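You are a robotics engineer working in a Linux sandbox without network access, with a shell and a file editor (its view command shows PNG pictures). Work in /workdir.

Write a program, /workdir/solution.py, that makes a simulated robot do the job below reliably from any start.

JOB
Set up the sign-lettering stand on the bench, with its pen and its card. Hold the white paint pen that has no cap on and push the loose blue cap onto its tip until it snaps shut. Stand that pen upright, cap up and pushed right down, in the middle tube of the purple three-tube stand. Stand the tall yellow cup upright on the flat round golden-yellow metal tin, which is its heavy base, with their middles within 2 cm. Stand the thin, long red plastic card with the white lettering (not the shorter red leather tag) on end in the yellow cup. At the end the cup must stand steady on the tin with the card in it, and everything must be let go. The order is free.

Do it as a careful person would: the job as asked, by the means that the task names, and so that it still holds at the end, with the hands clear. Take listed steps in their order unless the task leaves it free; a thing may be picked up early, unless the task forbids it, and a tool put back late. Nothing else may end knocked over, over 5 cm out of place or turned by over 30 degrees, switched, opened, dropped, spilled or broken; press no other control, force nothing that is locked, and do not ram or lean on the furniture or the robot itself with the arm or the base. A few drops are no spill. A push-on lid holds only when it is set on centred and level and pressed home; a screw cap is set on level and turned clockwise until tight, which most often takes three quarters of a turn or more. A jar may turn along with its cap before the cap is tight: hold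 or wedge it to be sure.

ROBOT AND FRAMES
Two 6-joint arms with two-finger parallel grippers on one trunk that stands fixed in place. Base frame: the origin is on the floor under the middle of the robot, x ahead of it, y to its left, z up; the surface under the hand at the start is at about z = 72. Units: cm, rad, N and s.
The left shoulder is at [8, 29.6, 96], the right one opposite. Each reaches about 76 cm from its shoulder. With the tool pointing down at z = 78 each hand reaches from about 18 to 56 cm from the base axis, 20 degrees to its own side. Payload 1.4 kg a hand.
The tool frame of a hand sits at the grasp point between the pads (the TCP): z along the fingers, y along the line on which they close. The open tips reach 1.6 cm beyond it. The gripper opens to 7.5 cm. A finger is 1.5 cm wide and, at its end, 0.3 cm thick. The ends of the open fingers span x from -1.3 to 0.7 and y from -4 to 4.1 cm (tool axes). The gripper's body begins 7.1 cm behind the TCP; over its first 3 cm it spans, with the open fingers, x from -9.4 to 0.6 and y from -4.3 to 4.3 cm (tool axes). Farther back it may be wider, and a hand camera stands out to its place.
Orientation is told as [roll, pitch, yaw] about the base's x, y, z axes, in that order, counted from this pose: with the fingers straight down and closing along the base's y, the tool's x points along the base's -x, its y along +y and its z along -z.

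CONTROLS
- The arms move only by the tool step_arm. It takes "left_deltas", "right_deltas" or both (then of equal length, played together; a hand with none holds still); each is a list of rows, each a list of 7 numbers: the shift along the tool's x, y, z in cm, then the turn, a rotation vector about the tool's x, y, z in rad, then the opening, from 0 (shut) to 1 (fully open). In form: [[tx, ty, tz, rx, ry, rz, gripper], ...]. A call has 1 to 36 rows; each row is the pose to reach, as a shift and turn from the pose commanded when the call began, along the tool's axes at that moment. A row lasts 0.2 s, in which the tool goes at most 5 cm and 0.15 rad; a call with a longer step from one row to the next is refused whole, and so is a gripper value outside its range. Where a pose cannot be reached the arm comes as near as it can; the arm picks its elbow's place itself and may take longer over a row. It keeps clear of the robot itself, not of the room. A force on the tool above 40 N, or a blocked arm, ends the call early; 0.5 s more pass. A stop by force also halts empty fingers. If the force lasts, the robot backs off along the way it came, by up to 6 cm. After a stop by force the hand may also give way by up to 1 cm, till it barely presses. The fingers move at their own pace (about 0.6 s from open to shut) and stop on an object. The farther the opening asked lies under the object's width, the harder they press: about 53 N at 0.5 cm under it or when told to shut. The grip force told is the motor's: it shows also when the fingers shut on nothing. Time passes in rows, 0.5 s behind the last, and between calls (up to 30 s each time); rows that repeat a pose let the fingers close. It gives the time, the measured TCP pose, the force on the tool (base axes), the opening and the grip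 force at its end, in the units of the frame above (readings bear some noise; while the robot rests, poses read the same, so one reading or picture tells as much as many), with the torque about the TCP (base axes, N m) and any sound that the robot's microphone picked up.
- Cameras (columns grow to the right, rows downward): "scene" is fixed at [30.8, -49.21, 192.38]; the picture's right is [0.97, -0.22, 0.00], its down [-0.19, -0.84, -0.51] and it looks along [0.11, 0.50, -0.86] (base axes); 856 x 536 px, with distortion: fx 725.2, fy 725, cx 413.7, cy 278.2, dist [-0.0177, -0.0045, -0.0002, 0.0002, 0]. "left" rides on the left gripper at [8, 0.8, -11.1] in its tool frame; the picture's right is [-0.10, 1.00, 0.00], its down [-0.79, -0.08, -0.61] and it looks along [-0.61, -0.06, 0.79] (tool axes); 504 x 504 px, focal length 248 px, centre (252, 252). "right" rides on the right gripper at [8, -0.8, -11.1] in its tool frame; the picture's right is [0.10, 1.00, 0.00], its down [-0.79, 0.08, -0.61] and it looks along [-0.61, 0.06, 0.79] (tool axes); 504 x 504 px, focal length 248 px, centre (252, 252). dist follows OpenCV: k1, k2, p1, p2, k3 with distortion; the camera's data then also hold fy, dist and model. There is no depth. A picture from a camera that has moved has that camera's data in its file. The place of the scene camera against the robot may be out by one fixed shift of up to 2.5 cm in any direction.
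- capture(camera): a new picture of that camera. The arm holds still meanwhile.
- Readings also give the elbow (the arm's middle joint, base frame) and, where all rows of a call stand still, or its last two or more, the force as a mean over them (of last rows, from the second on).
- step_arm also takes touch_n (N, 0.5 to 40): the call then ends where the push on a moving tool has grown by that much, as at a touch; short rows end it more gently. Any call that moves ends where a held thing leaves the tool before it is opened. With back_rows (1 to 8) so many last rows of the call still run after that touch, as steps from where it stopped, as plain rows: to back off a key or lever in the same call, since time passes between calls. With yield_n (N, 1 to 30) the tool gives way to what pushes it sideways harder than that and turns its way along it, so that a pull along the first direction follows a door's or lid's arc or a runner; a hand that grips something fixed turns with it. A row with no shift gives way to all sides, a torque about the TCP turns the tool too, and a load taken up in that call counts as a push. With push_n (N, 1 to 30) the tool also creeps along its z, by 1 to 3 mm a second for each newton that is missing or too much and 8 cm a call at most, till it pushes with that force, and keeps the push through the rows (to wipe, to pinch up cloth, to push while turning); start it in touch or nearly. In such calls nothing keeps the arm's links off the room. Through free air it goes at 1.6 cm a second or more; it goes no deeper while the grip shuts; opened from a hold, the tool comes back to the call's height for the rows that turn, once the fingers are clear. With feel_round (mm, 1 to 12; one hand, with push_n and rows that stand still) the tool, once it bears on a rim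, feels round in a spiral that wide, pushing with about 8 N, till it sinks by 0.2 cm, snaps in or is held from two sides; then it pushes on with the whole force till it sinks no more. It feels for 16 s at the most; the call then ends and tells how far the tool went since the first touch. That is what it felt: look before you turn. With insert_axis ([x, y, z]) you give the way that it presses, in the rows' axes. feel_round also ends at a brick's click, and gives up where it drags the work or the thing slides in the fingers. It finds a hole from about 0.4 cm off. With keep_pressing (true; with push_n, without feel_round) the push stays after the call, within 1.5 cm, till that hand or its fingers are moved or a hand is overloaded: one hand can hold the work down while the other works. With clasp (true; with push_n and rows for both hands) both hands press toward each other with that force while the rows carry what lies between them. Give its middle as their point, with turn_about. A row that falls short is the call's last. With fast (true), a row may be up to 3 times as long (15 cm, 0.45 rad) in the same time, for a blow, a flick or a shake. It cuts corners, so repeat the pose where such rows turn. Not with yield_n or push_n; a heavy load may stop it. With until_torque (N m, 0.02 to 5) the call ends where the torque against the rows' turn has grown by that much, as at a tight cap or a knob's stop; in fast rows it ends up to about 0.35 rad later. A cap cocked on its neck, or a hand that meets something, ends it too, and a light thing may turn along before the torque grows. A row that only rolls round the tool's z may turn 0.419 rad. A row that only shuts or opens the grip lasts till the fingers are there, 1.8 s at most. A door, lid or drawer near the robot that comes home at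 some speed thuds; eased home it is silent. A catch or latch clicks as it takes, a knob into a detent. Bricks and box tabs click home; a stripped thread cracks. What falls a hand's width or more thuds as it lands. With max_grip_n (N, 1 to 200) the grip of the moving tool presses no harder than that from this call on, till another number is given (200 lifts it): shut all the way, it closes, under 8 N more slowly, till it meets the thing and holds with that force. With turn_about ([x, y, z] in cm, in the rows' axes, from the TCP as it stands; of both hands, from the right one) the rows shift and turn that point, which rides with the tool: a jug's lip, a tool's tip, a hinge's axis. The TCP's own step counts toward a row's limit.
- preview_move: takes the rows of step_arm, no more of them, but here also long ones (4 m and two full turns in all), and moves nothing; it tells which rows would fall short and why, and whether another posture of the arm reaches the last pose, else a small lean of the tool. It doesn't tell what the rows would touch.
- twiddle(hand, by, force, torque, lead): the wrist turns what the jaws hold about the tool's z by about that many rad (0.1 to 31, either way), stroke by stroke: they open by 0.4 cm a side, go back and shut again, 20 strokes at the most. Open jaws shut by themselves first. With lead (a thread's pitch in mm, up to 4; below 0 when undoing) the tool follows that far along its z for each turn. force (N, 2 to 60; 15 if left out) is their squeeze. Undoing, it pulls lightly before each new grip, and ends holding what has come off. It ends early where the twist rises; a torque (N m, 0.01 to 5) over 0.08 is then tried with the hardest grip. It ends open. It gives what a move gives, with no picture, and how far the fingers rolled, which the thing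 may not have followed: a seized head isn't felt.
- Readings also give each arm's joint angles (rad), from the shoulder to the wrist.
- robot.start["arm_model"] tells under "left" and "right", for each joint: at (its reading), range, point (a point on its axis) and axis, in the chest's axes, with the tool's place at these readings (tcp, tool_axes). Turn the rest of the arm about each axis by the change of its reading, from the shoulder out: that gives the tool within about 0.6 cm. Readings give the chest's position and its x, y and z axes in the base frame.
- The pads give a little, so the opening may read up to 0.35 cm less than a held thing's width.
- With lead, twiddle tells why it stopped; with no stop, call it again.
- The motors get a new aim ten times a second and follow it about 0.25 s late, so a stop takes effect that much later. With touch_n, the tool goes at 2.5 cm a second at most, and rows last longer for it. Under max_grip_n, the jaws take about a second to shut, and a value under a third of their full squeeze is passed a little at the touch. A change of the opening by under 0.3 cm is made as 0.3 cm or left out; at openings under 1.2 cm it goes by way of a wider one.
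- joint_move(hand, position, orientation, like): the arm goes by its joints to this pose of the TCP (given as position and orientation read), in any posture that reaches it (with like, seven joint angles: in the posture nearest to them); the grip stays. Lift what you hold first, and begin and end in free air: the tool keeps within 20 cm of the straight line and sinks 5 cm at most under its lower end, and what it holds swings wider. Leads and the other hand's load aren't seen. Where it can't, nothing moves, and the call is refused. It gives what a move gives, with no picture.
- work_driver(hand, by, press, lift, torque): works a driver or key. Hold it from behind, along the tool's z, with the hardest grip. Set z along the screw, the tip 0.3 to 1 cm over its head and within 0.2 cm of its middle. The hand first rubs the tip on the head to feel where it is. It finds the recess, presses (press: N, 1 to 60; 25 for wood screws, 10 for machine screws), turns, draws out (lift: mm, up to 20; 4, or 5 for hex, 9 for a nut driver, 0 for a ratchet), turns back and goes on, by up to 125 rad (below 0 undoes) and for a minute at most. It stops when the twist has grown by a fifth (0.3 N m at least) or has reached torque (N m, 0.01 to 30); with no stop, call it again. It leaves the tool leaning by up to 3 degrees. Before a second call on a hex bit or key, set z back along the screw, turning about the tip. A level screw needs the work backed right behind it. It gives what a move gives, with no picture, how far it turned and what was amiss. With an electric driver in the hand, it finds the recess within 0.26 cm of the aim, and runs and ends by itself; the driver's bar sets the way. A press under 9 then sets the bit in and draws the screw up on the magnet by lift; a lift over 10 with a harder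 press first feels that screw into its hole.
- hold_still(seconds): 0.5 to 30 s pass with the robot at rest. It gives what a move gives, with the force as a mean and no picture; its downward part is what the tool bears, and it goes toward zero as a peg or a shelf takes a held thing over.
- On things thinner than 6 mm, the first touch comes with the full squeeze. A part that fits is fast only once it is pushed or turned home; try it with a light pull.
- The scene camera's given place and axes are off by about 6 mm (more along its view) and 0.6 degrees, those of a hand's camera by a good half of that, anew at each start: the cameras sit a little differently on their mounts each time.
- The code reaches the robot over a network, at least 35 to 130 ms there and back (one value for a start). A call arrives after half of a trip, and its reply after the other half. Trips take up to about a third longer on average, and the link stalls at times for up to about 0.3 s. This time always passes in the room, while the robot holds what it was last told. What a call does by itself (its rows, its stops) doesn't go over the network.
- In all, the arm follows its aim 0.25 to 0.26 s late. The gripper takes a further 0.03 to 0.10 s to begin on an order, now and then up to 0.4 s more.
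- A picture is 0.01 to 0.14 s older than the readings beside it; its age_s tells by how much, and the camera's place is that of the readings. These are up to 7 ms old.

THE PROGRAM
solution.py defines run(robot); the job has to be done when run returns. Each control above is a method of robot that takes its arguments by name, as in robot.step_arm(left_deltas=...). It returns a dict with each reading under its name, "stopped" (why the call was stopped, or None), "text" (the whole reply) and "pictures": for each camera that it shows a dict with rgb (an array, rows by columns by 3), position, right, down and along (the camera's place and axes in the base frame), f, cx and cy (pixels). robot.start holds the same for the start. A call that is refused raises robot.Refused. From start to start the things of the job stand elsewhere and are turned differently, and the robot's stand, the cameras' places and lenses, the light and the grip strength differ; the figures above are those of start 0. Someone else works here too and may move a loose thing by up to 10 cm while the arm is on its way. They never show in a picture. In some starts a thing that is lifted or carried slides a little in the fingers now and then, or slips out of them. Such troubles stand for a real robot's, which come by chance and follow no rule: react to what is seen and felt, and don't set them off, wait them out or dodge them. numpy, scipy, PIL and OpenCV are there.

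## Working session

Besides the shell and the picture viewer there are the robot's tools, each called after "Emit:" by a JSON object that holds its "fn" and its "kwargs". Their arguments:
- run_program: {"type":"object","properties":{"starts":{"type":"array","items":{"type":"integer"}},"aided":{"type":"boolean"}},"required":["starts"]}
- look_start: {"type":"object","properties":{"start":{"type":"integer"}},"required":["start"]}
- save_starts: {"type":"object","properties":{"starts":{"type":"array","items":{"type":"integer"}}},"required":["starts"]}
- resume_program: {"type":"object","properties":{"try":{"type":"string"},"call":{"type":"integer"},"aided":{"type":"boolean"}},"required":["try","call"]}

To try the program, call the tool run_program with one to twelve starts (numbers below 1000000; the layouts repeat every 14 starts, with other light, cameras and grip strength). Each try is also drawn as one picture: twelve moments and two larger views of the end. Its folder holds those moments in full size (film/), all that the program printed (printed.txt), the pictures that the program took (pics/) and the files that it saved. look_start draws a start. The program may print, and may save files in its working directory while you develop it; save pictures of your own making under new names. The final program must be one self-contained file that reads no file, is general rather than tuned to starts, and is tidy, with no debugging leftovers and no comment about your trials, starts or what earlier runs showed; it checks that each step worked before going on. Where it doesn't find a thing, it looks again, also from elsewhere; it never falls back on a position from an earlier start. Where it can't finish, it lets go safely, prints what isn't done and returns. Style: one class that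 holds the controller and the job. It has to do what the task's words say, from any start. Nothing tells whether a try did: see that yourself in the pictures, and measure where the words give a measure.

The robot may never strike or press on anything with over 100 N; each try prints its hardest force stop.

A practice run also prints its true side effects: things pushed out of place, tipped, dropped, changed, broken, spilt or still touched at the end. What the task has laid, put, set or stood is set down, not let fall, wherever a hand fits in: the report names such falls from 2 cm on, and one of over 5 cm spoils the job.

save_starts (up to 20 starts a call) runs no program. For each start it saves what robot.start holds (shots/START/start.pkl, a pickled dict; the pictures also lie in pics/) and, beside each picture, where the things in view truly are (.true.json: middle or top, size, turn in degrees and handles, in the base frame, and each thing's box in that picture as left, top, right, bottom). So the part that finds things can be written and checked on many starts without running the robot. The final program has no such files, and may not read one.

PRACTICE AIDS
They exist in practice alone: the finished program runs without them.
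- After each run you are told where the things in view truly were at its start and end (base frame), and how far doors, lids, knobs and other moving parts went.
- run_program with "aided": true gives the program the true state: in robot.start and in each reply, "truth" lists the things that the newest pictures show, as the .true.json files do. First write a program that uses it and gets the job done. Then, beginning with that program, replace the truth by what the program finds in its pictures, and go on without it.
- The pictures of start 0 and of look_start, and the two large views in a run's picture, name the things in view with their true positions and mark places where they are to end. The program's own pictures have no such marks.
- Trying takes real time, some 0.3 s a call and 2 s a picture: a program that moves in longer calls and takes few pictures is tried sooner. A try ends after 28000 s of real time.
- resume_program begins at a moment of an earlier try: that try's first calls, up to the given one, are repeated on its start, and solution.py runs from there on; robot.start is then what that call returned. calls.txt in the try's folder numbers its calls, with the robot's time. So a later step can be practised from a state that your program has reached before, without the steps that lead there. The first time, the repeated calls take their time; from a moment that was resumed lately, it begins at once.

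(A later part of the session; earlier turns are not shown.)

```bash
cd /workdir && sed -n 500,980p solution.py
```

```text
    def where(self, thing):
        return thing.pose if thing.holder is None else self.tool(thing.holder) @ thing.pose

    def strip(self):
        """How far ahead the things of the job stood. There the bench is free; nearer it ends, and beyond it is full."""
        return np.median(list(self.first_seen.values()) or [np.inf])

    @staticmethod
    def bottom(thing, frames):
        """The height of a thing's lowest point at these poses."""
        return frames[..., 2, 3] + (frames[..., 2, :3] @ cover(thing).T).min(-1)

    def hand_bodies(self, tool, width):
        """The four pieces of the fingers and then the fixed parts, each with its pose."""
        fingers = [tool @ np.diag([1, side, 1, 1]) @ pose(Y * width / 2) for side in (1, -1)]
        return list(product(fingers, self.finger)) + [(tool, part) for part in self.fixed]

    def bodies(self, skip):
        """The convex bodies of all hands and known things but these."""
        skip = [id(item) for item in skip]
        found = [(self.where(thing), part) for thing in self.things for part in thing.parts
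                 if thing.pose is not None and id(thing) not in skip]
        for hand in self.hands:
            if id(hand) not in skip:
                found += self.hand_bodies(self.tool(hand), hand.width)
        return found

    # ---------------------------------------------------------------- seeing

    def settle_at(self, thing, frame, holder, freedom):
        """Gives a thing a new pose, in the holder's axes if it has one, and says how far it may stray from it."""
        thing.pose, thing.holder, thing.freedom, thing.doubt = frame, holder, np.diag(np.array(freedom, float)), 0
        if holder is not None:
            thing.freedom[:3, 3:] = np.cross(np.diag(freedom[3:]), frame[:3, 3] - PADS).T
        self.loosen(thing)

    def loosen(self, thing):
        self.cov[thing.span] = self.cov[:, thing.span] = 0
        self.cov[thing.span, thing.span] = thing.freedom @ thing.freedom.T

    def relate(self, hand, thing):
        """The thing's pose in this hand's camera, and how that depends on the filter's state."""
        world, slopes = self.where(thing), np.zeros((6, len(self.cov)))
        slopes[:, thing.span] = np.kron(np.eye(2), world[:3, :3] @ thing.pose[:3, :3].T)
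        for mover, sign in ((thing.holder, 1), (hand, -1)):
            if mover is not None:
                tool, jacobian = self.kinematics(mover, mover.angles)
                carry = np.eye(6)
                carry[:3, 3:] = np.cross(world[:3, 3] - tool[:3, 3], np.eye(3))
                slopes[:, mover.span] += sign * carry @ np.c_[jacobian, jacobian, np.eye(6, 3)]
        camera = inv(self.tool(hand) @ hand.mount)
        return camera @ world, np.kron(np.eye(2), camera[:3, :3]) @ slopes

    def fit(self, view, thing, guess, reaches):
        """Fits a thing's outline to the picture, beginning at a guess of its pose."""
        start, slopes = self.relate(view.hand, Record(**{**vars(thing), **vars(guess)}))
        free = slopes[:, thing.span] @ guess.freedom
        prior = inv(slopes @ self.cov @ slopes.T + free @ free.T + 1e-5 * np.eye(6))
        match, frame = Record(guess=guess), start
        for reach in reaches:
            points, normals, colours = outline(view, thing, frame)
            own = [part.planes @ inv(frame) + [0, 0, 0, 0.05] for part in thing.parts]
            shown = in_sight(view, points, view.screens + own) & in_sight(view, 3 * points, view.camouflage)
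            if thing.holder is view.hand:  # blue and red turn black in the shade between the fingers
                shown &= ~np.isin(colours, ("blue", "red")) | (apply(view.hand.mount, points)[:, 2] > 0.2)
            if shown.sum() < 14 or norm(frame[:3, 3]) > 55:
                return NO_MATCH
            points, normals, colours = points[shown], normals[shown], colours[shown]
            offsets, found = find_edges(view, project(view, points), normals, colours, reach)
            rows = edge_slopes(view, points, normals, frame[:3, 3])
            if thing.round:
                rows[:, 3:] -= np.outer(rows[:, 3:] @ frame[:3, 2], frame[:3, 2])
            trust = found * np.where(colours == "white", 0.35, 1) / (1 + (3 * offsets / reach) ** 2)
            trust /= 0.12 + found.sum() / 200
            match.frame, match.share, match.rows, match.offsets, match.trust = frame, shown.mean(), rows, offsets, trust
            match.points, match.colours, match.normals = points, colours, normals
            match.good = np.where(colours == "bore", found > 0, found) * (np.abs(offsets) < max(1.3, reach - 1))
            step = np.linalg.solve(prior + rows.T @ (rows * trust[:, None]),
                                   rows.T @ (trust * offsets) - prior @ twist(start, frame))
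            frame = nudge(frame, step)
        along = match.normals @ np.linalg.eigh(match.normals.T @ match.normals)[1]
        side = 2 * np.abs(along).argmax(1) + (along.sum(1) > 0)
        groups = [side == index for index in range(4)] + [match.colours == colour for colour in set(match.colours)]
        weakest = min((match.good[group].sum() + 2) / (group.sum() + 2) for group in groups)
        match.quality = 0.7 * match.good.mean() + 0.3 * weakest + 0.15 * (match.colours == "white").mean()
        return match

    def guesses(self, view, thing, rests, freedom):
        """Poses worth trying for a thing that isn't where it was thought to be."""
        if thing.holder is not None:
            swung = pose(PADS) @ turn(Y, [-40, -25, -12, 0, 12, 25, 40]) @ pose(-PADS) @ thing.pose
            return [Record(pose=frame @ pose(slide * Z), freedom=thing.freedom)
                    for frame, slide in product(swung, (-1.5, -0.7, 0, 0.7, 1.5))]
        camera, found = self.tool(view.hand) @ view.hand.mount, []
        if thing.round and thing.support is not None and thing.support.pose is not None:
            seated = thing.support.pose @ pose((thing.support.seat - thing.foot) * Z)
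            shifts = grid((-1.5, 0, 1.5), (-1.5, 0, 1.5), [0]).T if thing is self.cup else [np.zeros(3)]
            found += [Record(pose=pose(shift) @ seated, freedom=np.diag(self.leeway(thing))) for shift in shifts]
        for rest, (middle, area) in product(rests, blobs(view, thing.colour)):
            ray = camera[:3, :3] @ np.r_[(middle - view.centre) / view.focal, 1]
            depth = (BENCH + apply(rest, thing.mark)[2] - camera[2, 3]) / min(ray[2], -0.05)
            place = camera[:3, 3] + depth * ray
            patch = area * (depth / view.focal) ** 2 / norm(ray)
            if depth * norm(ray) > 48 or not thing.patch[0] < patch < thing.patch[1]:
                continue
            if thing.pose is not None and norm((place - thing.pose[:3, 3])[:2]) > 16 + 8 * thing.doubt:
                continue
            yaws = [0] if thing.round and rest[2, 2] > 0.9 else np.arange(0, 360 if thing.round else 180, 10)
            for frame in turn(Z, yaws) @ rest:
                frame[:3, 3] = place - frame[:3, :3] @ thing.mark
                found.append(Record(pose=frame, freedom=np.diag(freedom)))
        return found

    def search(self, view, thing, sought):
        """Fits at new places, the best first. A loose thing is taken to lean on another only if that fits better."""
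        ways, found = [(thing.rests if sought else thing.rests[:1], ON_BENCH, 0)], []
        if sought and thing.width and thing.pose is not None and thing.holder is None:
            rests = [turn(Y, slant) @ rest for rest in thing.rests
                     for slant in ([0] if rest[2, 2] > 0.9 else [-10, 10])]
            ways.append(([pose(-self.bottom(thing, rest) * Z) @ rest for rest in rests], PROPPED, 0.06))
        for rests, freedom, handicap in ways:
            rough = [self.fit(view, thing, guess, (10, 5)) for guess in self.guesses(view, thing, rests, freedom)]
            for match in sorted(rough, key=lambda match: -match.quality)[:5]:
                if match.quality > 0.2:
                    fine = self.fit(view, thing, match.guess, (10, 8, 5, 4, 3, 2, 2))
                    found.append(((fine.quality - handicap) * min(fine.share, 0.8), fine))
        return [match for _, match in sorted(found, key=lambda pair: -pair[0])]

    @staticmethod
    def leeway(thing):
        """How far a thing that has been stood on or in its support may stray."""
        return IN_SUPPORT if thing.support.rim > thing.support.seat else ON_SUPPORT

    def credible(self, view, thing, match):
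        """Whether a fit at a new place shows enough. A loose thing has to show its landmarks. The card has to show a
        face to the hand that holds it by its edges, since glare may leave only an end of it red."""
        if thing.holder is None:
            heights = apply(inv(match.frame), match.points[match.good > 0])[:, 2]
            return all((np.abs(heights - height) < 0.04).sum() > 1 for height in thing.landmarks)
        edge_on = abs(match.frame[:3, 0] @ match.frame[:3, 3]) < 0.2 * norm(match.frame[:3, 3])
        return not (thing is self.card and thing.holder is view.hand and view.hand.held_width > 1 and edge_on)

    def inside_tin(self, thing, frame):
        if thing is self.tin or self.tin.pose is None or self.tin.doubt:
            return False
        points = apply(inv(self.tin.pose) @ frame, cover(thing))
        return ((norm(points[:, :2], axis=1) < 3) & (points[:, 2] < 0)).any()

    def sight(self, view, thing, sought):
        """Looks for one thing in a picture and tells whether it was seen. Doubt grows if its place is plainly empty."""
        camera = self.tool(view.hand) @ view.hand.mount
        fingers = self.hand_bodies(self.tool(view.hand), view.hand.width)[:4]
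        others = self.bodies([thing, view.hand] + [each for each in self.things if each.doubt])

        def screens(bodies, margin):
            return [part.planes @ inv(frame) @ camera - [0, 0, 0, margin] for frame, part in bodies]

        view.screens = screens(fingers, 0.06) + screens(others, 0.3)
        view.camouflage = screens([body for body in others if body[1].colour == thing.colour == "yellow"], 0.3)
        least_quality = 0.6 if thing.holder else 0.72 if sought else 0.82
        least_share = 0.15 if thing.holder or sought and thing is self.stand else 0.3
        near = NO_MATCH
        if thing.pose is not None:
            known = Record(pose=thing.pose, freedom=thing.freedom)
            near = self.fit(view, thing, known, (4, 3, 2, 2))
            if near.share < least_share and thing.holder:
                return False
            wide = near if near.quality > 0.9 else self.fit(view, thing, known, (18, 12, 8, 5, 3, 2, 2))
            for match in (wide, near) if wide.quality > near.quality + 0.08 else (near, wide):
                if match.quality > least_quality and match.share > least_share and self.fuse(view, thing, match):
                    return True
        missing = near.share > 0.5 and near.quality < 0.35
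        if not (sought or missing or thing.pose is None):
            return False
        for match in self.search(view, thing, sought):
            plain = match.quality > least_quality + 0.04 and match.share > (0.27 if thing.holder else 0.54)
            if plain and self.credible(view, thing, match):
                before = thing.pose, thing.freedom
                thing.pose, thing.freedom = match.guess.pose, match.guess.freedom
                self.loosen(thing)
                if self.fuse(view, thing, match):
                    return True
                thing.pose, thing.freedom = before
        if near.share > least_share and near.good.mean() > 0.6:
            return self.fuse(view, thing, near)
        thing.doubt = max(thing.doubt, int(missing))
        return False

    def fuse(self, view, thing, match):
        """Takes a fitted pose into the filter. One that is far from what was known means that the thing has moved."""
        if self.inside_tin(thing, self.tool(view.hand) @ view.hand.mount @ match.frame):
            return False
        system = np.c_[np.ones(len(match.rows)), match.rows, match.offsets] * np.sqrt(match.trust)[:, None]
        system = np.vstack([system, np.eye(1, 8) / 0.3])  # the edges may all lie a bit out or in
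        system = np.linalg.qr(system, mode="r")[1:7]
        root, measured = system[:, 1:7], system[:, 7]
        floor = root @ np.c_[np.diag(np.repeat([0.02, 0.004], 3)), np.r_[0.008 * match.frame[:3, 3], 0, 0, 0]]
        noise = np.eye(6) + floor @ floor.T

        def compare():
            frame, slopes = self.relate(view.hand, thing)
            gap = twist(match.frame, frame)
            if thing.round:
                gap[3:] = swing(match.frame[:3, 2], frame[:3, 2])
            return measured - root @ gap, root @ slopes

        surprise, slopes = compare()
        own = slopes[:, thing.span] @ thing.freedom
        expected = slopes @ self.cov @ slopes.T + noise
        match.misfit = surprise @ np.linalg.solve(expected, surprise)
        if surprise @ np.linalg.solve(expected + own @ own.T, surprise) > 50:
            return False
        if match.misfit > 25:
            if thing.holder is None and match.share < 0.5:
                return False
            self.loosen(thing)
        total = np.zeros(len(self.cov))
        for _ in range(3):
            surprise, slopes = compare()
            gain = np.linalg.solve(slopes @ self.cov @ slopes.T + noise, slopes @ self.cov).T
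            step = gain @ (surprise + slopes @ total) - total
            total += step
            for hand in self.hands:
                hand.error += step[hand.span]
            for each in self.things:
                if each.pose is not None:
                    each.pose = nudge(each.pose, step[each.span])
        self.cov -= gain @ slopes @ self.cov
        self.cov = (self.cov + self.cov.T) / 2
        if thing.mouth and not thing.holder and not self.upright(thing) and back_to_front(view, thing, match.frame):
            thing.pose = thing.pose @ turn(X, 180)
        self.first_seen.setdefault(thing.name, thing.pose[0, 3])
        thing.doubt = 0
        return True

    def look(self, hand, *wanted):
        """Takes a picture, updates what it shows and tells whether all the wanted things were seen."""
        reply = self.robot.capture(camera=hand.name)
        self.heard += reply["text"]
        picture = reply["pictures"][hand.name]
        self.follow(hand, self.camera_pose(picture) @ inv(hand.nominal_mount))
        return self.study(hand, picture, wanted)

    def study(self, hand, picture, wanted):
        self.view = develop(picture, hand.gain)
        self.view.hand, complete = hand, True
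        for thing in sorted(self.things, key=lambda thing: thing.holder is not hand):
            sought = any(thing is each for each in wanted)
            complete &= self.sight(self.view, thing, sought) or not sought
        return complete

    # ---------------------------------------------------------------- moving

    def drive(self, paths, **options):
        """Plays rows of joint angles, given as (hand, rows) of equal length. Returns why it stopped, if it did."""
        for first in range(0, len(paths[0][1]), 24):
            for hand, path in paths:
                origin = inv(forward(hand.arm, hand.aim)[0])
                steps = [twist(np.eye(4), origin @ forward(hand.arm, row)[0]) for row in path[first:first + 24]]
                options[f"{hand.name}_deltas"] = [[*map(float, step), hand.opening / FULL_OPENING] for step in steps]
            reply = self.robot.step_arm(**options)
            for hand, path in paths:
                hand.aim = path[first:first + 24][-1]
            self.note(reply)
            stopped = reply["stopped"] or ("out of reach" if "out of reach" in reply["text"] else None)
            if stopped:
                for hand, _ in paths:
                    hand.aim = hand.angles
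            for hand in self.hands:
                if hand.load is not None and hand.width < max(hand.held_width - 0.4, hand.held_width / 2):
                    self.lose(hand)
            if stopped:
                return stopped
        return None

    def note(self, reply):
        self.heard += reply["text"]
        for hand in self.hands:
            hand.width = reply[f"{hand.name}_width"]
            self.follow(hand, self.reading(hand.name, reply))

    def path(self, hand, route, pace):
        """Rows of joint angles through these poses, straight where the arm allows it; None if one is out of reach."""
        rows, start = [hand.angles], self.tool(hand)
        for end in route:
            gap = twist(start, end)
            count = 1 + int(1.5 * max(norm(gap[:3]) / pace, norm(gap[3:]) / 0.1))
            share = np.linspace(0, 1, count + 1)[1:]
            angles, margin = self.solve(hand, np.array([nudge(start, gap * s * s * (3 - 2 * s)) for s in share]))
            if margin[-1] < -0.015:
                return None
            if margin.min() < -0.015 or np.abs(np.diff(np.vstack([rows[-1], angles]), axis=0)).max() > 0.25:
                change = angles[-1] - rows[-1]
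                count = 1 + int(1.5 * np.abs(change) @ np.maximum(JOINT_TRAVEL / pace, 10))
                share = np.linspace(0, 1, count + 1)[1:]
                angles = rows[-1] + np.outer(share * share * (3 - 2 * share), change)
            rows += list(angles)
            start = end
        return np.array(rows[1:])

    def play(self, hand, rows):
        """Plays a path with as much lead as the joints' friction takes away."""
        previous, lead, aims = hand.angles, np.clip(hand.aim - hand.angles, -FRICTION_LAG, FRICTION_LAG), []
        extra = hand.aim - hand.angles - lead
        count = int(np.abs(extra).sum() / 0.04)
        aims += [hand.aim - extra * (index + 1) / (count + 1) for index in range(count)]
        for row in rows:
            lead = np.clip(lead + 4 * (row - previous), -FRICTION_LAG, FRICTION_LAG)
            aims.append(row + lead)
            previous = row
        stopped = self.drive([(hand, aims + aims[-1:])])
        if stopped:
            raise RuntimeError(f"the {hand.name} arm was stopped: {stopped}")

    def move(self, hand, goal, pace=1.5, within=None):
        """Goes straight to a pose, and if asked to corrects what friction leaves over."""
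        rows = self.path(hand, [goal], pace)
        if rows is None:
            raise RuntimeError("a pose is out of reach")
        self.play(hand, rows)
        if within:
            self.trim(hand, rows[-1], within)

    def trim(self, hand, angles, within):
        point = np.zeros(3) if hand.load is None else hand.load.pose[:3, 3]
        for _ in range(6):
            if norm(apply(self.kinematics(hand, angles)[0], point) - apply(self.tool(hand), point)) < within:
                return
            error, lead = angles - hand.angles, hand.aim - hand.angles
            needed = np.sign(error) * np.clip(lead * np.sign(error), 0.7 * FRICTION_LAG, 3 * FRICTION_LAG)
            if self.drive([(hand, [np.where(np.abs(error) > 0.0015, angles + needed, hand.aim)] * 2)]):
                return

    def clearance(self, hand, frames, width, obstacles, sag=0.0):
        """For each pose, the least distance of the hand and its load, which may sag, from the obstacles, and of the
        hand's body from the bench, the trunk and what stands beyond the free strip."""
        own = [apply(frame, part.cover) for frame, part in self.hand_bodies(np.eye(4), width)]
        load = [apply(hand.load.pose, cover(hand.load))] if hand.load else []
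        points = np.array([apply(frame, np.vstack(own + load + load)) for frame in frames])
        room = np.where(points[..., 2] < BENCH - 0.6, -0.5, 5.0)
        points[:, sum(map(len, own + load)):, 2] -= sag
        body = slice(sum(map(len, own[:4])), sum(map(len, own)))
        ahead, height = points[:, body, 0], points[:, body, 2] - BENCH
        over_clutter = height - 10 * ramp(ahead - self.strip(), 8, 13)
        over_clutter = np.maximum(over_clutter, 0.8 + 0.045 * over_clutter)  # only a guess, so it bars no pose
        room[:, body] = np.min([room[:, body], height, over_clutter, ahead - TRUNK_FRONT + 5 * ramp(height, 16, 22)], 0)
        return np.minimum(room, distances(points, obstacles)).min(1)

    def travel(self, hand, goal):
        """Goes to a pose by the lowest way clear of the things and the other hand. A load stays over the bench."""
        start, obstacles = self.tool(hand), self.bodies([hand, hand.load])
        gap, width = twist(start, goal), max(hand.width, hand.opening)
        ends, sag = np.array([start[:3, 3], goal[:3, 3]]), HOVER - 1.5
        end_room, lower = self.clearance(hand, [start, goal], width, obstacles, sag), (start, goal)[ends[:, 2].argmin()]
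        if hand.load is None:
            least = BENCH + 11 - lower[2, 3]
        else:
            least = BENCH + HOVER - self.bottom(hand.load, lower @ hand.load.pose)
        least = max(least, 0) * (norm(gap[:2]) > 6)
        best, pace = (np.inf, None), 1.6 if hand.load else 3
        lifts = (0, 2, 5, 9, 14)
        detours = sorted(product(lifts, np.outer((0, -4, -8, -12, -16), X)), key=lambda way: 2 * way[0] + norm(way[1]))
        for lift, shift in detours + list(product(lifts, (8 * hand.side * Y, 4 * X))):
            route = [start] + [pose(shift) @ nudge(start, gap * share) for share in (0.2, 0.8) if shift.any()] + [goal]
            route = [pose(max(0, lower[2, 3] + least + lift - frame[2, 3]) * Z) @ frame for frame in route]
            route = [frame for frame in route if self.solve(hand, frame)[1][0] > -0.01] + [goal]
            route = [frame for frame, before in zip(route, [start] + route) if norm(frame - before) > 0.01]
            rows = self.path(hand, route or [goal], pace)
            if rows is None:
                continue
            frames = self.kinematics(hand, rows)[0]
            room = self.clearance(hand, frames, width, obstacles, sag)
            away = norm(frames[:, None, :2, 3] - ends[:, :2], axis=2)
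            shortfall = (np.maximum(np.minimum((end_room - 0.3 + 0.35 * away).min(1), 1.8) - room, 0) ** 2).sum()
            if hand.load is not None:
                ahead = (frames @ hand.load.pose)[:, 0, 3]
                shortfall += 0.01 * (np.maximum(min(ahead[0], ahead[-1], self.strip() - 8) - 2 - ahead, 0) ** 2).sum()
            if shortfall < best[0] and (room > np.minimum((end_room - 0.5 + away).min(1), 0.2)).all():
                best = shortfall, rows
            if best[0] < 0.05:
                break
        if best[1] is None:
            raise RuntimeError(f"the {hand.name} hand has no clear way")
        self.play(hand, best[1])

    def choose(self, options, cost, skip=(), width=None):
        """The index of the best of several ways to do something. Each (hand, poses) must be in reach and clear.
        After failures, chance has a say, so that another way is tried."""
        cost = cost + 2 * min(self.failures, 3) * self.chance.random(len(cost))
        obstacles = self.bodies([*skip, *self.hands, *(hand.load for hand in self.hands)])
        for hand, frames in options:
            angles, margin = self.solve(hand, frames)
            twisted = 0.3 * (angles[:, 5] ** 2 + (angles[:, 4] - np.pi / 2) ** 2)
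            cost = cost + np.where(margin > 0.01, 5 * ramp(margin, 0.3, 0) ** 2 + twisted, np.inf) / len(options)
        best, lowest = None, np.inf
        for rank, index in enumerate(np.argsort(cost)[:3000]):
            if cost[index] >= lowest or rank > 400 and best is not None:
                break
            room = min(self.clearance(hand, [frames[index]], width or hand.width, obstacles)[0]
                       for hand, frames in options)
            total = cost[index] + 10 * ramp(room, 3, 0) ** 2
            if room > 0.3 and total < lowest:
                best, lowest = index, total
        return best

    def grip(self, hand, opening, squeeze=None):
        hand.opening = float(np.clip(opening, 0, FULL_OPENING))
        self.drive([(hand, [hand.aim] * 3)], **({"max_grip_n": squeeze} if squeeze else {}))

    def relax(self, *hands):
        """Takes away whatever the hands press with."""
        count = 2 + int(max(np.abs(hand.aim - hand.angles).sum() for hand in hands) / 0.05)
        self.drive([(hand, np.linspace(hand.aim, hand.angles, count + 1)[1:]) for hand in hands])

    # ---------------------------------------------------------------- finding things

    def make_way(self, hand, place):
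        """Takes the other hand aside if it is near the place where this one is to work."""
        other = self.other(hand)
        tool = self.tool(other)
        if other.side * (tool[1, 3] - place[1]) > 22:
            return
        if other.load is None:
            self.park(other, place[1] + 26 * other.side)
            return
        x, z, yaw = grid((36, 41, 46), (6, 10, 15), range(-90, 91, 30))
        y = np.full(len(x), place[1] + 24 * other.side)
        aside = pose(np.c_[x, y, BENCH + z]) @ turn(Z, yaw) @ pose(axes=tool[:3, :3])
        best = self.choose([(other, aside)], z / 5 + np.abs(yaw) / 30 + np.abs(x - tool[0, 3]) / 10)
        if best is None:
            raise RuntimeError(f"the {other.name} hand can't make way")
        self.travel(other, aside[best])

    def park(self, hand, y=0.0):
        self.travel(hand, hand_pose([33, hand.side * max(26, hand.side * y), BENCH + 24], 0, 15))

    def inspect(self, hand, place, distance, slant=20):
        """Brings a hand's camera over a place, if it can."""
        yaw, tilt = grid(range(-120, 121, 15), (0, 10, 20, 30, 45))
        frames = hand_pose(place, yaw, tilt) @ pose([-1.5, 0, -distance])
        best = self.choose([(hand, frames)], np.abs(tilt - slant) / 8)
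        if best is not None:
            self.make_way(hand, frames[best, :3, 3])
            self.travel(hand, frames[best])
        return best is not None

    def nearest_first(self, place):
        return sorted(self.hands, key=lambda hand: 30 * (hand.load is not None) - hand.side * place[1])

    def find(self, thing):
        """Looks for a thing where it was last known, and then all over the bench."""
        places = list(grid((46, 56, 36), (-16, 16, 0, -32, 32), [BENCH]).T)
        if thing.pose is not None:
            last = thing.pose[:3, 3].copy()
            places = [last] + sorted(places, key=lambda place: norm(place - last))
        for place in places:
            hand = next((hand for hand in self.nearest_first(place) if self.inspect(hand, place, 16)), None)
            if hand is not None and self.look(hand, thing):
                return
            thing.doubt += 1
        raise RuntimeError(f"the {thing.name} is not to be found")

    def locate(self, thing):
        if thing.pose is None or thing.doubt:
            self.find(thing)

    def survey(self):
        for hand in self.hands:
            self.study(hand, self.robot.start["pictures"][hand.name], ())
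        for hand, y in ((self.left, 26), (self.right, -24), (self.right, -6), (self.left, 12)):
            if self.inspect(hand, [49, y, BENCH], 17):
                self.look(hand)
        for thing in self.things:
            self.locate(thing)

    # ---------------------------------------------------------------- handling things

    def upright(self, thing):
        return self.where(thing)[2, 2] > 0.9

    def girth(self, thing):
```

```bash
cd /workdir && sed -n 980,1452p solution.py
```

```text
    def girth(self, thing):
        """How wide a thing is between the fingers that pick it up."""
        return CARD_THICKNESS if thing is self.card and abs(thing.pose[2, 1]) > 0.7 else thing.width

    def ease(self, hand, thing, tilts=TILTS):
        """For each tilt of a grip from above, how well the hand gets a thing over its support: 1 is with ease."""
        self.locate(thing.support)
        place = apply(thing.support.pose, (thing.support.rim + HOVER - thing.foot + thing.handle) * Z)
        return np.minimum(self.solve(hand, hand_pose(place, heading(place - hand.arm.point[0]), tilts))[1] / 0.4, 1)

    def grips(self, hand, thing):
        """Poses of the tool for picking a thing up, and what speaks against each. An upright thing is taken by its
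        top end; a lying one so that this end stays free, if there is room for that."""
        if self.upright(thing):
            yaw, tilt = grid(range(-120, 121, 10), range(10, 46, 4))
            cost, carried = ((tilt - 29) / 8) ** 2, self.pen if thing is self.cap and hand is self.left else thing
            if carried.support is not None:  # the same grip has to do at the support
                cost += 20 * ramp(self.ease(hand, carried, tilt), 1, 0) ** 2
            handle = pose(apply(thing.pose, thing.handle * Z), rot(swing(Z, thing.pose[:3, 2])))
            return handle @ hand_pose(np.zeros(3), yaw, tilt) @ pose(0.3 * X), cost
        way, tilt, shift = grid((1, -1), range(-10, 46, 5), (0, 1.3, -1.5, -3, -4.3) if thing is self.pen else (0, 2.6))
        along = {"card": way * (shift - 2), "cup": shift - 2.5, "cap": shift - 1.3, "pen": shift - 0.6}[thing.name]
        cost = np.where((way > 0) | (thing is self.card), ((tilt - 22) / 14) ** 2, 6 + (tilt / 8) ** 2)
        cost += np.abs(shift) * (3 if thing is self.pen else 7)
        if thing is self.cap:  # the fingers' slanting edges are to cover little of it
            covered = thing.width * np.tan(np.radians(np.maximum(np.where(way > 0, 41 - tilt, tilt), 0)))
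            along, cost = along - covered, cost + 3 * covered
        places = apply(thing.pose, np.outer(along, Z))
        places[:, 2] = BENCH + 0.55 * np.abs(np.sin(np.radians(tilt))) + 2 * (thing is self.cup)
        return hand_pose(places, heading(thing.pose[:3, 2]) + 90 - 90 * way, tilt) @ pose([-0.11, 0, -1.63]), cost

    def plan_grip(self, hand, thing):
        """The best grip as a pose in the thing's axes, with the opening for it; None if there is none."""
        frames, cost = self.grips(hand, thing)
        for opening in np.minimum(self.girth(thing) + np.array([2, 1]), FULL_OPENING):
            best = self.choose([(hand, frames), (hand, frames @ pose(-RETREAT * Z))], cost, [thing], opening)
            if best is not None:
                return inv(thing.pose) @ frames[best], opening
        return None, None

    def close_in(self, hand, thing, grasp, stops):
        """Goes toward a grip in steps, looking before each and after the last. False if the thing has moved."""
        goal = self.where(thing) @ grasp
        for distance in (*stops, None):
            if not self.look(hand, thing):
                return False
            change, goal = twist(goal, self.where(thing) @ grasp), self.where(thing) @ grasp
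            if norm(change[:3]) > (0.7 if distance is None else 2.5) or norm(change[3:]) > 0.2:
                return False
            if distance is not None:
                self.move(hand, goal @ pose(-distance * Z), within=0.15)
        return True

    def take(self, hand, thing):
        """Picks a thing up. False if this hand can't get at it."""
        self.lay_down(hand)
        for _ in range(4):
            self.locate(thing)
            grasp, opening = self.plan_grip(hand, thing)
            if grasp is None:
                return False
            self.make_way(hand, thing.pose[:3, 3])
            self.grip(hand, opening)
            self.travel(hand, thing.pose @ grasp @ pose(-RETREAT * Z))
            if self.close_in(hand, thing, grasp, (4, 0.7)):
                self.move(hand, pose(-0.2 * Z * (not self.upright(thing))) @ thing.pose @ grasp, pace=0.4)
                if self.grasp(hand, thing, self.girth(thing)):
                    self.move(hand, pose(1.5 * Z) @ self.tool(hand), pace=0.8)
                    self.look(hand, thing)
                    return True
            self.back_off(hand, 4)
            thing.doubt = 0 if self.look(hand, thing) else 1
        raise RuntimeError(f"the {thing.name} couldn't be picked up")

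    def pick_up(self, thing, first):
        """Gets a thing into a hand: into this one, if it can get at it."""
        if thing.holder is None and not (self.take(first, thing) or self.take(self.other(first), thing)):
            thing.doubt = 1
            raise RuntimeError(f"the {thing.name} can't be gripped")

    def fetch(self, hand, thing):
        """Gets a thing into this hand. If it is out of reach, the other hand brings it nearer."""
        self.pick_up(thing, hand)
        if thing.holder is not hand:
            self.lay_down(thing.holder)
            if not self.take(hand, thing):
                raise RuntimeError(f"the {thing.name} can't be gripped")

    def hold_by_top(self, thing, hand):
        """Gets a thing held by its top end, in this hand if that may be. A lying one has to go through both hands."""
        if thing.holder is None:
            self.locate(thing)
            if thing is self.cap or thing is self.cup:  # in the wrong hand, these can still be stood up for the other
                self.pick_up(thing, hand if self.upright(thing) else self.other(hand))
            elif self.upright(thing):
                self.pick_up(thing, hand)
            else:
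                self.fetch(self.other(hand), thing)
        if thing.pose[2, 2] > -0.6 or thing is self.card and thing.holder.held_width > 1:
            self.hand_over(thing)

    def grasp(self, hand, thing, width):
        """Shuts the fingers on a thing, which centres it between them. They open again if the width is wrong."""
        opening = hand.opening
        self.grip(hand, 0, 25 if thing is self.card and width > 1 else 200)
        if not max(width - 0.4, 0.06) < hand.width < width + 0.25:
            self.grip(hand, opening)
            return False
        frame = inv(self.tool(hand)) @ self.where(thing)
        if thing.round:
            straighten = swing(frame[:3, 2], frame[:3, 2] * [1, 0, 1])
        else:
            across = frame[:3, np.abs(frame[1, :2]).argmax()]
            straighten = swing(across, Y * np.sign(across[1]))
        self.settle_at(thing, nudge(frame, np.r_[0, -frame[1, 3], 0, straighten]), hand, IN_HAND)
        hand.load, hand.held_width = thing, hand.width
        return True

    def lose(self, hand):
        thing, hand.load = hand.load, None
        if thing.holder is hand:
            self.settle_at(thing, pose([*self.where(thing)[:2, 3], BENCH]) @ thing.rests[-1], None, ON_BENCH)
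            thing.doubt = 1
        raise RuntimeError(f"the {thing.name} has slipped out of the {hand.name} hand")

    def back_off(self, hand, distance):
        """Draws the fingers back along themselves, as far as the arm allows."""
        frames = self.tool(hand) @ pose(np.outer(np.linspace(0, -distance, 8), Z))
        allowed = (self.solve(hand, frames)[1] > -0.01) & (self.clearance(hand, frames, hand.width, []) > -1)
        self.move(hand, frames[np.cumprod(allowed[1:]).sum()], pace=0.8)

    def release(self, hand):
        """Opens the fingers a little and draws them off the load."""
        hand.load = None
        self.grip(hand, hand.width + (1.0 if hand.width < 1 else 1.6))
        self.back_off(hand, RETREAT)

    def lay_down(self, hand):
        """Sets the load, if there is one, on a free spot that both hands reach."""
        thing = hand.load
        if thing is None:
            return
        rests = [rest @ turn(Z, roll) for rest in thing.rests
                 for roll in range(0, 360, 360 if rest[2, 2] > 0.9 else 30 if thing.round else 180)]
        x, y, yaw, slant, index = grid((-7, -3, 1), range(-15, 16, 3), range(0, 360, 15), (0, -15, 15, -30, 30),
                                       range(len(rests)))
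        rests = np.array(rests)[index.astype(int)]
        frames = pose(np.c_[self.strip() + x, y, BENCH + 0 * x]) @ turn(Z, yaw) @ turn(Y, slant) @ rests
        frames[:, 2, 3] += BENCH - self.bottom(thing, frames)
        cost = np.abs(slant) + ((y + 3 * hand.side) / 6) ** 2 + (frames[:, 0, 3] - 44) ** 2 / 30
        cost += 20 * (np.abs(rests[:, 2, 3] - thing.rests[0][2, 3]) > 0.1) - 2 * frames[:, :2, 2].sum(1)
        length = np.linspace(cover(thing)[:, 2].min(), cover(thing)[:, 2].max(), 6)
        bed = (frames[:, None, :3, 3] + length[:, None] * frames[:, None, :3, 2]) * [1, 1, 0] + (BENCH + 0.3) * Z
        cost += 40 * ramp(distances(bed, self.bodies([thing, *self.hands])).min(1), 2.5, 1)
        tools = frames @ inv(thing.pose)
        best = self.choose([(hand, tools), (hand, tools @ pose(-RETREAT * Z))], cost)
        if best is None:
            raise RuntimeError(f"there is no place for the {thing.name}")
        self.make_way(hand, frames[best, :3, 3])
        self.travel(hand, pose(2.5 * Z) @ tools[best])
        self.look(hand, thing)
        self.move(hand, pose(-0.2 * Z) @ frames[best] @ inv(thing.pose), pace=0.4)
        self.relax(hand)
        spot = pose([*self.where(thing)[:2, 3], BENCH])
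        self.settle_at(thing, spot @ turn(Z, yaw[best]) @ rests[best], None, ON_BENCH)
        self.release(hand)
        thing.doubt = 0 if self.look(hand, thing) else 1

    @staticmethod
    def above(thing, height, yaw):
        """The tool's pose that has its load upright, with the foot this high over the middle of the support."""
        return pose(thing.support.pose[:3, 3] + (height - thing.foot) * Z) @ turn(Z, yaw) @ inv(thing.pose)

    def offset(self, thing):
        """Where a thing's foot is, from the middle of its support."""
        return apply(self.where(thing), thing.foot * Z) - thing.support.pose[:3, 3]

    def push_down(self, hand, force):
        """Presses the load straight down on what it stands on."""
        foot = apply(self.where(hand.load), hand.load.foot * Z)
        aim = hand.aim + strain(hand.arm, hand.angles, foot, -force * Z)
        self.drive([(hand, [*np.linspace(hand.aim, aim, 7)[1:], aim])])

    def put(self, thing, sink, push=0):
        """Stands a held thing on its support, aiming so much lower than the seat, and pushes it down with so many
        newtons. Returns the hand that did it."""
        hand, support, yaws = thing.holder, thing.support, np.arange(0, 360, 8)
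        self.locate(support)
        ways = [(hand, self.above(thing, height, yaws)) for height in (support.seat + 1, support.rim + HOVER)]
        best = self.choose(ways, np.zeros(len(yaws)), [support])
        if best is None:
            self.lay_down(hand)
            raise RuntimeError(f"the {thing.name} can't be brought to the {support.name} in this grip")
        yaw, place = yaws[best], support.pose[:3, 3]
        self.make_way(hand, place)
        self.travel(hand, self.above(thing, support.rim + HOVER, yaw))
        if not self.look(hand, support, thing) and not self.look(self.other(hand), support):
            support.doubt = 1
        for _ in range(5):
            if support.doubt or norm(support.pose[:3, 3] - place) > 2:
                raise RuntimeError(f"the {support.name} isn't where it was")
            if self.offset(thing)[2] < support.rim + 1.2 and norm(self.offset(thing)[:2]) < support.tolerance:
                break
            self.move(hand, self.above(thing, support.rim + 0.6, yaw), pace=0.8, within=0.6 * support.tolerance)
            self.look(hand, support, thing)
        if support.rim > support.seat:
            self.move(hand, self.above(thing, support.rim - 1.5, yaw), pace=0.3)
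            if self.offset(thing)[2] > support.rim - 0.8:
                self.loosen(thing)
                self.loosen(support)
                support.doubt = 1
                raise RuntimeError(f"the {thing.name} has caught on the rim of the {support.name}")
        self.move(hand, self.above(thing, support.seat - sink, yaw), pace=0.5)
        if push:
            self.push_down(hand, push)
        self.relax(hand)
        self.settle_at(thing, self.above(thing, support.seat, yaw) @ thing.pose, None, self.leeway(thing))
        self.release(hand)
        return hand

    def meet(self, giver, takes, shut, stiff=False):
        """Holds the giver's load out with its top toward the other hand, which is to shut to this width, and brings
        that one near. Of its poses in the load's axes, the one that was chosen is returned."""
        thing, taker, aloft = giver.load, self.other(giver), pose([100, 0, 100])
        in_the_way = [(aloft @ frame, part) for frame, part in self.hand_bodies(self.tool(giver), giver.width)]
        room = np.min([self.clearance(taker, aloft @ self.where(thing) @ pose(back * Z) @ takes, width, in_the_way)
                       for back, width in ((0, shut), (0, taker.width), (3, taker.width), (7, taker.width))], 0)
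        if room.max() < 0:
            self.lay_down(giver)
            raise RuntimeError(f"the fingers that held the {thing.name} were in the way")
        unfit = 3 * np.abs((thing.pose @ takes)[:, 1, 1]) * stiff + 10 * ramp(room, 1.5, 0)
        all_round = range(0, 360, 15)
        x, y, z, yaw, rise, roll = grid((42, 47), (-10, 0, 10), (13, 18, 24), all_round, (-20, 0, 20, 40), all_round)
        offers = pose(np.c_[x, y, BENCH + z]) @ turn(Z, yaw) @ turn(Y, 90 - rise) @ turn(Z, roll) @ pose(-4 * Z)
        in_reach = np.flatnonzero(self.solve(giver, offers @ inv(thing.pose))[1] > 0.05)
        offer, index = grid(in_reach, np.argsort(unfit)[:10]).astype(int)
        offers = offers[offer]
        gives, joins, waits = offers @ inv(thing.pose), offers @ takes[index], offers @ pose(7 * Z) @ takes[index]
        cost = z[offer] / 5 + unfit[index]
        if stiff:
            strains = [strain(hand.arm, self.solve(hand, frames)[0], offers[:, :3, 3], offers[:, :3, 2])
                       for hand, frames in ((giver, gives), (taker, joins))]
            cost += 10 * (np.square(strains) @ STIFFNESS).max(0)
        else:
            cost += np.maximum(self.strip() - 6 - x[offer], 0) / 2
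        best = self.choose([(giver, gives), (giver, gives @ pose(-RETREAT * Z)), (taker, joins), (taker, waits)], cost)
        if best is None:
            raise RuntimeError("the hands can't meet")
        self.make_way(giver, gives[best, :3, 3])
        self.travel(giver, gives[best])
        self.look(giver, thing)
        self.travel(taker, self.where(thing) @ pose(7 * Z) @ takes[index[best]])
        return takes[index[best]]

    def hand_over(self, thing):
        """The other hand takes a thing by its top end; of the card it takes the faces of whichever end is free."""
        giver, taker = thing.holder, self.other(thing.holder)
        width, yaws, tilt = thing.width, np.arange(0, 360, 15), TILTS[0]
        if thing is self.card:
            width, yaws = CARD_THICKNESS, np.array([90, 270])
            thing.pose = thing.pose @ turn(X, 180 * (apply(inv(thing.pose), PADS)[2] > 0))
        if thing.support is not None:
            tilt = TILTS[self.ease(taker, thing).argmax()]
        self.lay_down(taker)
        self.grip(taker, width + 2)
        takes = hand_pose(thing.handle * Z, yaws, tilt) @ pose((0.3 if thing.round else -0.3) * X)
        grasp = self.meet(giver, takes, width)
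        if self.close_in(taker, thing, grasp, (3.5, 2)):
            self.move(taker, self.where(thing) @ grasp, pace=0.5, within=0.15)
            if self.grasp(taker, thing, width):
                self.release(giver)
                self.look(taker, thing)
                return
        self.back_off(taker, 6)
        raise RuntimeError(f"the {thing.name} couldn't be handed over")

    # ---------------------------------------------------------------- capping

    def cap_offset(self):
        """The middle of the cap's mouth in the pen's axes."""
        return apply(inv(self.where(self.pen)) @ self.where(self.cap), -CAP_END * Z)

    def mated(self):
        """Whether the hands hold the cap on the pen or just before its tip."""
        return self.left.load is self.cap and self.right.load is self.pen and norm(self.cap_offset() - PEN_NECK * Z) < 3

    def cap_pose(self, mouth, lean=np.zeros(3)):
        """The left tool's pose that has the cap's mouth at this place in the pen's axes, leaning by this rotation."""
        pen = self.where(self.pen)
        axes = pen[:3, :3].T @ self.where(self.cap)[:3, :3]
        return pen @ pose(mouth, rot(lean) @ rot(swing(axes[:, 2], Z)) @ axes) @ pose(CAP_END * Z) @ inv(self.cap.pose)

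    def bear(self, stages):
        """Has the cap press on the pen. A stage is the joint angles of both arms and a force in the pen's axes."""
        pen, rows = self.where(self.pen), [[hand.aim] for hand in self.hands]
        for *postures, force in stages:
            for hand, angles, aims in zip(self.hands, postures, rows):
                aim = angles + strain(hand.arm, angles, apply(pen, PEN_NECK * Z), hand.side * pen[:3, :3] @ force)
                aims += list(np.linspace(aims[-1], aim, 7)[1:])
        self.drive([(hand, aims[1:] + aims[-1:]) for hand, aims in zip(self.hands, rows)])

    def hook_on(self, direction):
        """Hooks the cap's rim over the pen's neck at a slant, draws it to the middle and straightens it."""
        side = rot(np.radians(direction) * Z) @ X
        lean = np.radians(13) * np.cross(side, Z)
        if self.solve(self.left, self.cap_pose(PEN_TIP * Z, lean))[1][0] < 0.05:
            return False
        for height, tolerance in ((PEN_TIP + 2, 0.6), (PEN_TIP + 0.4, 0.2), (PEN_NECK + 0.45, 0.13)):
            mouth = height * Z - 0.18 * side
            for _ in range(4):
                self.move(self.left, self.cap_pose(mouth, lean), pace=0.6, within=0.8 * tolerance)
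                self.look(self.left, self.pen, self.cap)
                if height > PEN_TIP:
                    self.look(self.right, self.pen, self.cap)
                if norm((self.cap_offset() - mouth) * [1, 1, 0.4]) < tolerance:
                    break
        stages = []
        for depth, slant, draw in ((0.05, 1, 0), (0.15, 1, 2.5), (0.55, 0, 2), (1.05, 0, 0)):
            frame = self.cap_pose((PEN_NECK - depth) * Z - 0.18 * slant * side, slant * lean)
            stages.append((self.solve(self.left, frame)[0][0], self.right.angles, draw * side - 2.7 * Z))
        self.bear(stages)
        self.look(self.left, self.pen, self.cap)
        return self.cap_offset()[2] < PEN_NECK - 1

    def press_home(self):
        """Pushes harder step by step until the cap snaps, and tries it with a light pull."""
        for force in (6, 9, 11, 13, 16, 20):
            if "snap" not in self.heard:
                self.bear([(self.left.angles, self.right.angles, -force * Z)])
        self.bear([(self.left.angles, self.right.angles, 3 * Z)])
        self.relax(*self.hands)
        self.look(self.left, self.pen, self.cap)
        return "snap" in self.heard and self.cap_offset()[2] < PEN_SHOULDER + 0.8

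    def part_hands(self):
        """Draws the cap off the pen's tip, if it is there."""
        if self.mated():
            self.relax(*self.hands)
            self.move(self.left, self.cap_pose((PEN_TIP + 3) * Z), pace=0.5)
        self.heard = ""

    # ---------------------------------------------------------------- the job

    def cap_pen(self):
        self.part_hands()
        for _ in range(2):
            self.hold_by_top(self.cap, self.left)
            self.fetch(self.left, self.cap)
            self.fetch(self.right, self.pen)
        takes = pose(CAP_SEAT * Z) @ turn(Z, np.arange(0, 360, 10)) @ inv(self.cap.pose)
        self.meet(self.right, takes, self.left.width, stiff=True)
        self.look(self.left, self.pen, self.cap)
        self.look(self.right, self.pen, self.cap)
        self.heard, offer = "", self.tool(self.right)
        for direction in (0, 180, 90, 270, 45, 225):
            if self.hook_on(direction) and self.press_home():
                break
            self.part_hands()
            self.move(self.right, offer)
        else:
            raise RuntimeError("the cap won't go on")
        self.capped, self.left.load, self.pen.parts = True, self.pen, [self.pen.parts[0], cap_body(CAP_SEAT)]
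        self.pen.mark, self.pen.patch = 4.6 * Z, (2, 14)
        self.settle_at(self.pen, self.cap.pose @ pose(-CAP_SEAT * Z), self.left, IN_HAND)
        self.things = [thing for thing in self.things if thing is not self.cap]
        self.release(self.right)
        self.look(self.right, self.pen)
        self.look(self.left, self.pen)

    def stand_pen(self):
        self.stand_up(self.pen, sink=0.1, push=6)

    def stand_cup(self):
        if self.card_in:
            self.card_in, self.card.doubt = False, 1
        self.stand_up(self.cup, sink=0.3)

    def stand_card(self):
        if self.card.holder is None and self.card.doubt and self.red_in_cup():
            self.card_in = True
            return
        self.hold_by_top(self.card, max(self.right, self.left, key=lambda hand: self.ease(hand, self.card).max()))
        self.put(self.card, sink=-0.4)
        self.card_in = self.red_in_cup()
        self.card.doubt = int(not self.card_in)

    def stand_up(self, thing, sink, push=0):
        """Stands a thing on its support, unless it proves to be there, and sees where it has come to stand."""
        if thing.holder is None:
            self.locate(thing)
        if not self.in_place(thing):
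            self.hold_by_top(thing, self.left)
            hand = self.put(thing, sink, push)
            if not self.look(hand, thing, thing.support):
                self.find(thing)

    def red_in_cup(self):
        """Looks down into the cup for the card."""
        x, y = grid(np.arange(-2.8, 2.9, 0.1), np.arange(-2.8, 2.9, 0.1))
        mouth = np.c_[x, y, np.full(len(x), self.cup.rim)][np.hypot(x, y) < 2.8]
        for hand in self.nearest_first(self.cup.pose[:3, 3]):
            if self.inspect(hand, apply(self.cup.pose, self.cup.rim * Z), 9, slant=0) and self.look(hand, self.cup):
                pixels = project(self.view, apply(self.relate(hand, self.cup)[0], mouth))
                if sample(self.view.like["red"], pixels[None]).mean() > 0.01:
                    return True
        return False

    def in_place(self, thing):
        if thing.pose is None or thing.support.pose is None or thing.holder or not self.upright(thing):
            return False
        gap = self.offset(thing) - thing.support.seat * Z
        return not thing.doubt and norm(gap[:2]) < 1.5 and gap[2] < 0.6

    def undone(self):
        """The steps that are left, each with what is wrong while it is."""
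        steps = [(self.capped, self.cap_pen, "the cap is not on the pen"),
                 (self.in_place(self.pen), self.stand_pen, "the pen does not stand in the middle tube"),
                 (self.in_place(self.cup), self.stand_cup, "the cup does not stand on the tin"),
                 (self.card_in, self.stand_card, "the card is not in the cup")]
        return [(step, fault) for done, step, fault in steps if not done]

    def recover(self):
        """After a mishap: stops pressing, and takes each hand away from what it is close to. If mishaps go on, the
        loads are set down, to be gripped anew."""
        self.relax(*self.hands)
        for hand in () if self.mated() else sorted(self.hands, key=lambda hand: hand.load is not None):
            if self.clearance(hand, [self.tool(hand)], hand.width, self.bodies([hand, hand.load]))[0] < 1:
                if hand.load is None:
                    self.back_off(hand, 4)
                else:
                    self.move(hand, pose(3 * Z) @ self.tool(hand), pace=0.8)
        if self.failures % 3 == 0:
            self.part_hands()
            for hand in self.hands:
                self.lay_down(hand)

    def let_go(self, hand):
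        """Gives up the load, if there is one: on a free spot, or else on what lies straight below it."""
        self.attempt(self.part_hands)
        if not self.attempt(self.lay_down, hand) and hand.load is not None:
            thing = hand.load
            rows = self.path(hand, [pose((BENCH - self.bottom(thing, self.where(thing))) * Z) @ self.tool(hand)], 0.5)
            if rows is not None:
                self.drive([(hand, rows)], touch_n=6)
            self.settle_at(thing, self.where(thing), None, ON_BENCH)
            self.release(hand)

    def attempt(self, step, *arguments):
        try:
            step(*arguments)
            return True
        except (RuntimeError, self.robot.Refused) as trouble:
            print(f"{step.__name__}: {trouble}")
            return False

    def run(self):
        self.attempt(self.survey)
        for _ in range(MOST_ATTEMPTS):
            steps = self.undone()
            if not steps:
                break
            self.failures = 0 if self.attempt(steps[0][0]) else self.failures + 1
            if self.failures:
                self.attempt(self.recover)
        for hand in self.hands:
            self.attempt(self.let_go, hand)
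            self.attempt(self.park, hand)
        faults = [fault for _, fault in self.undone()]
        print("Not done: " + "; ".join(faults) if faults else "The sign-lettering stand is set up.")


def run(robot):
    SignStand(robot).run()
```

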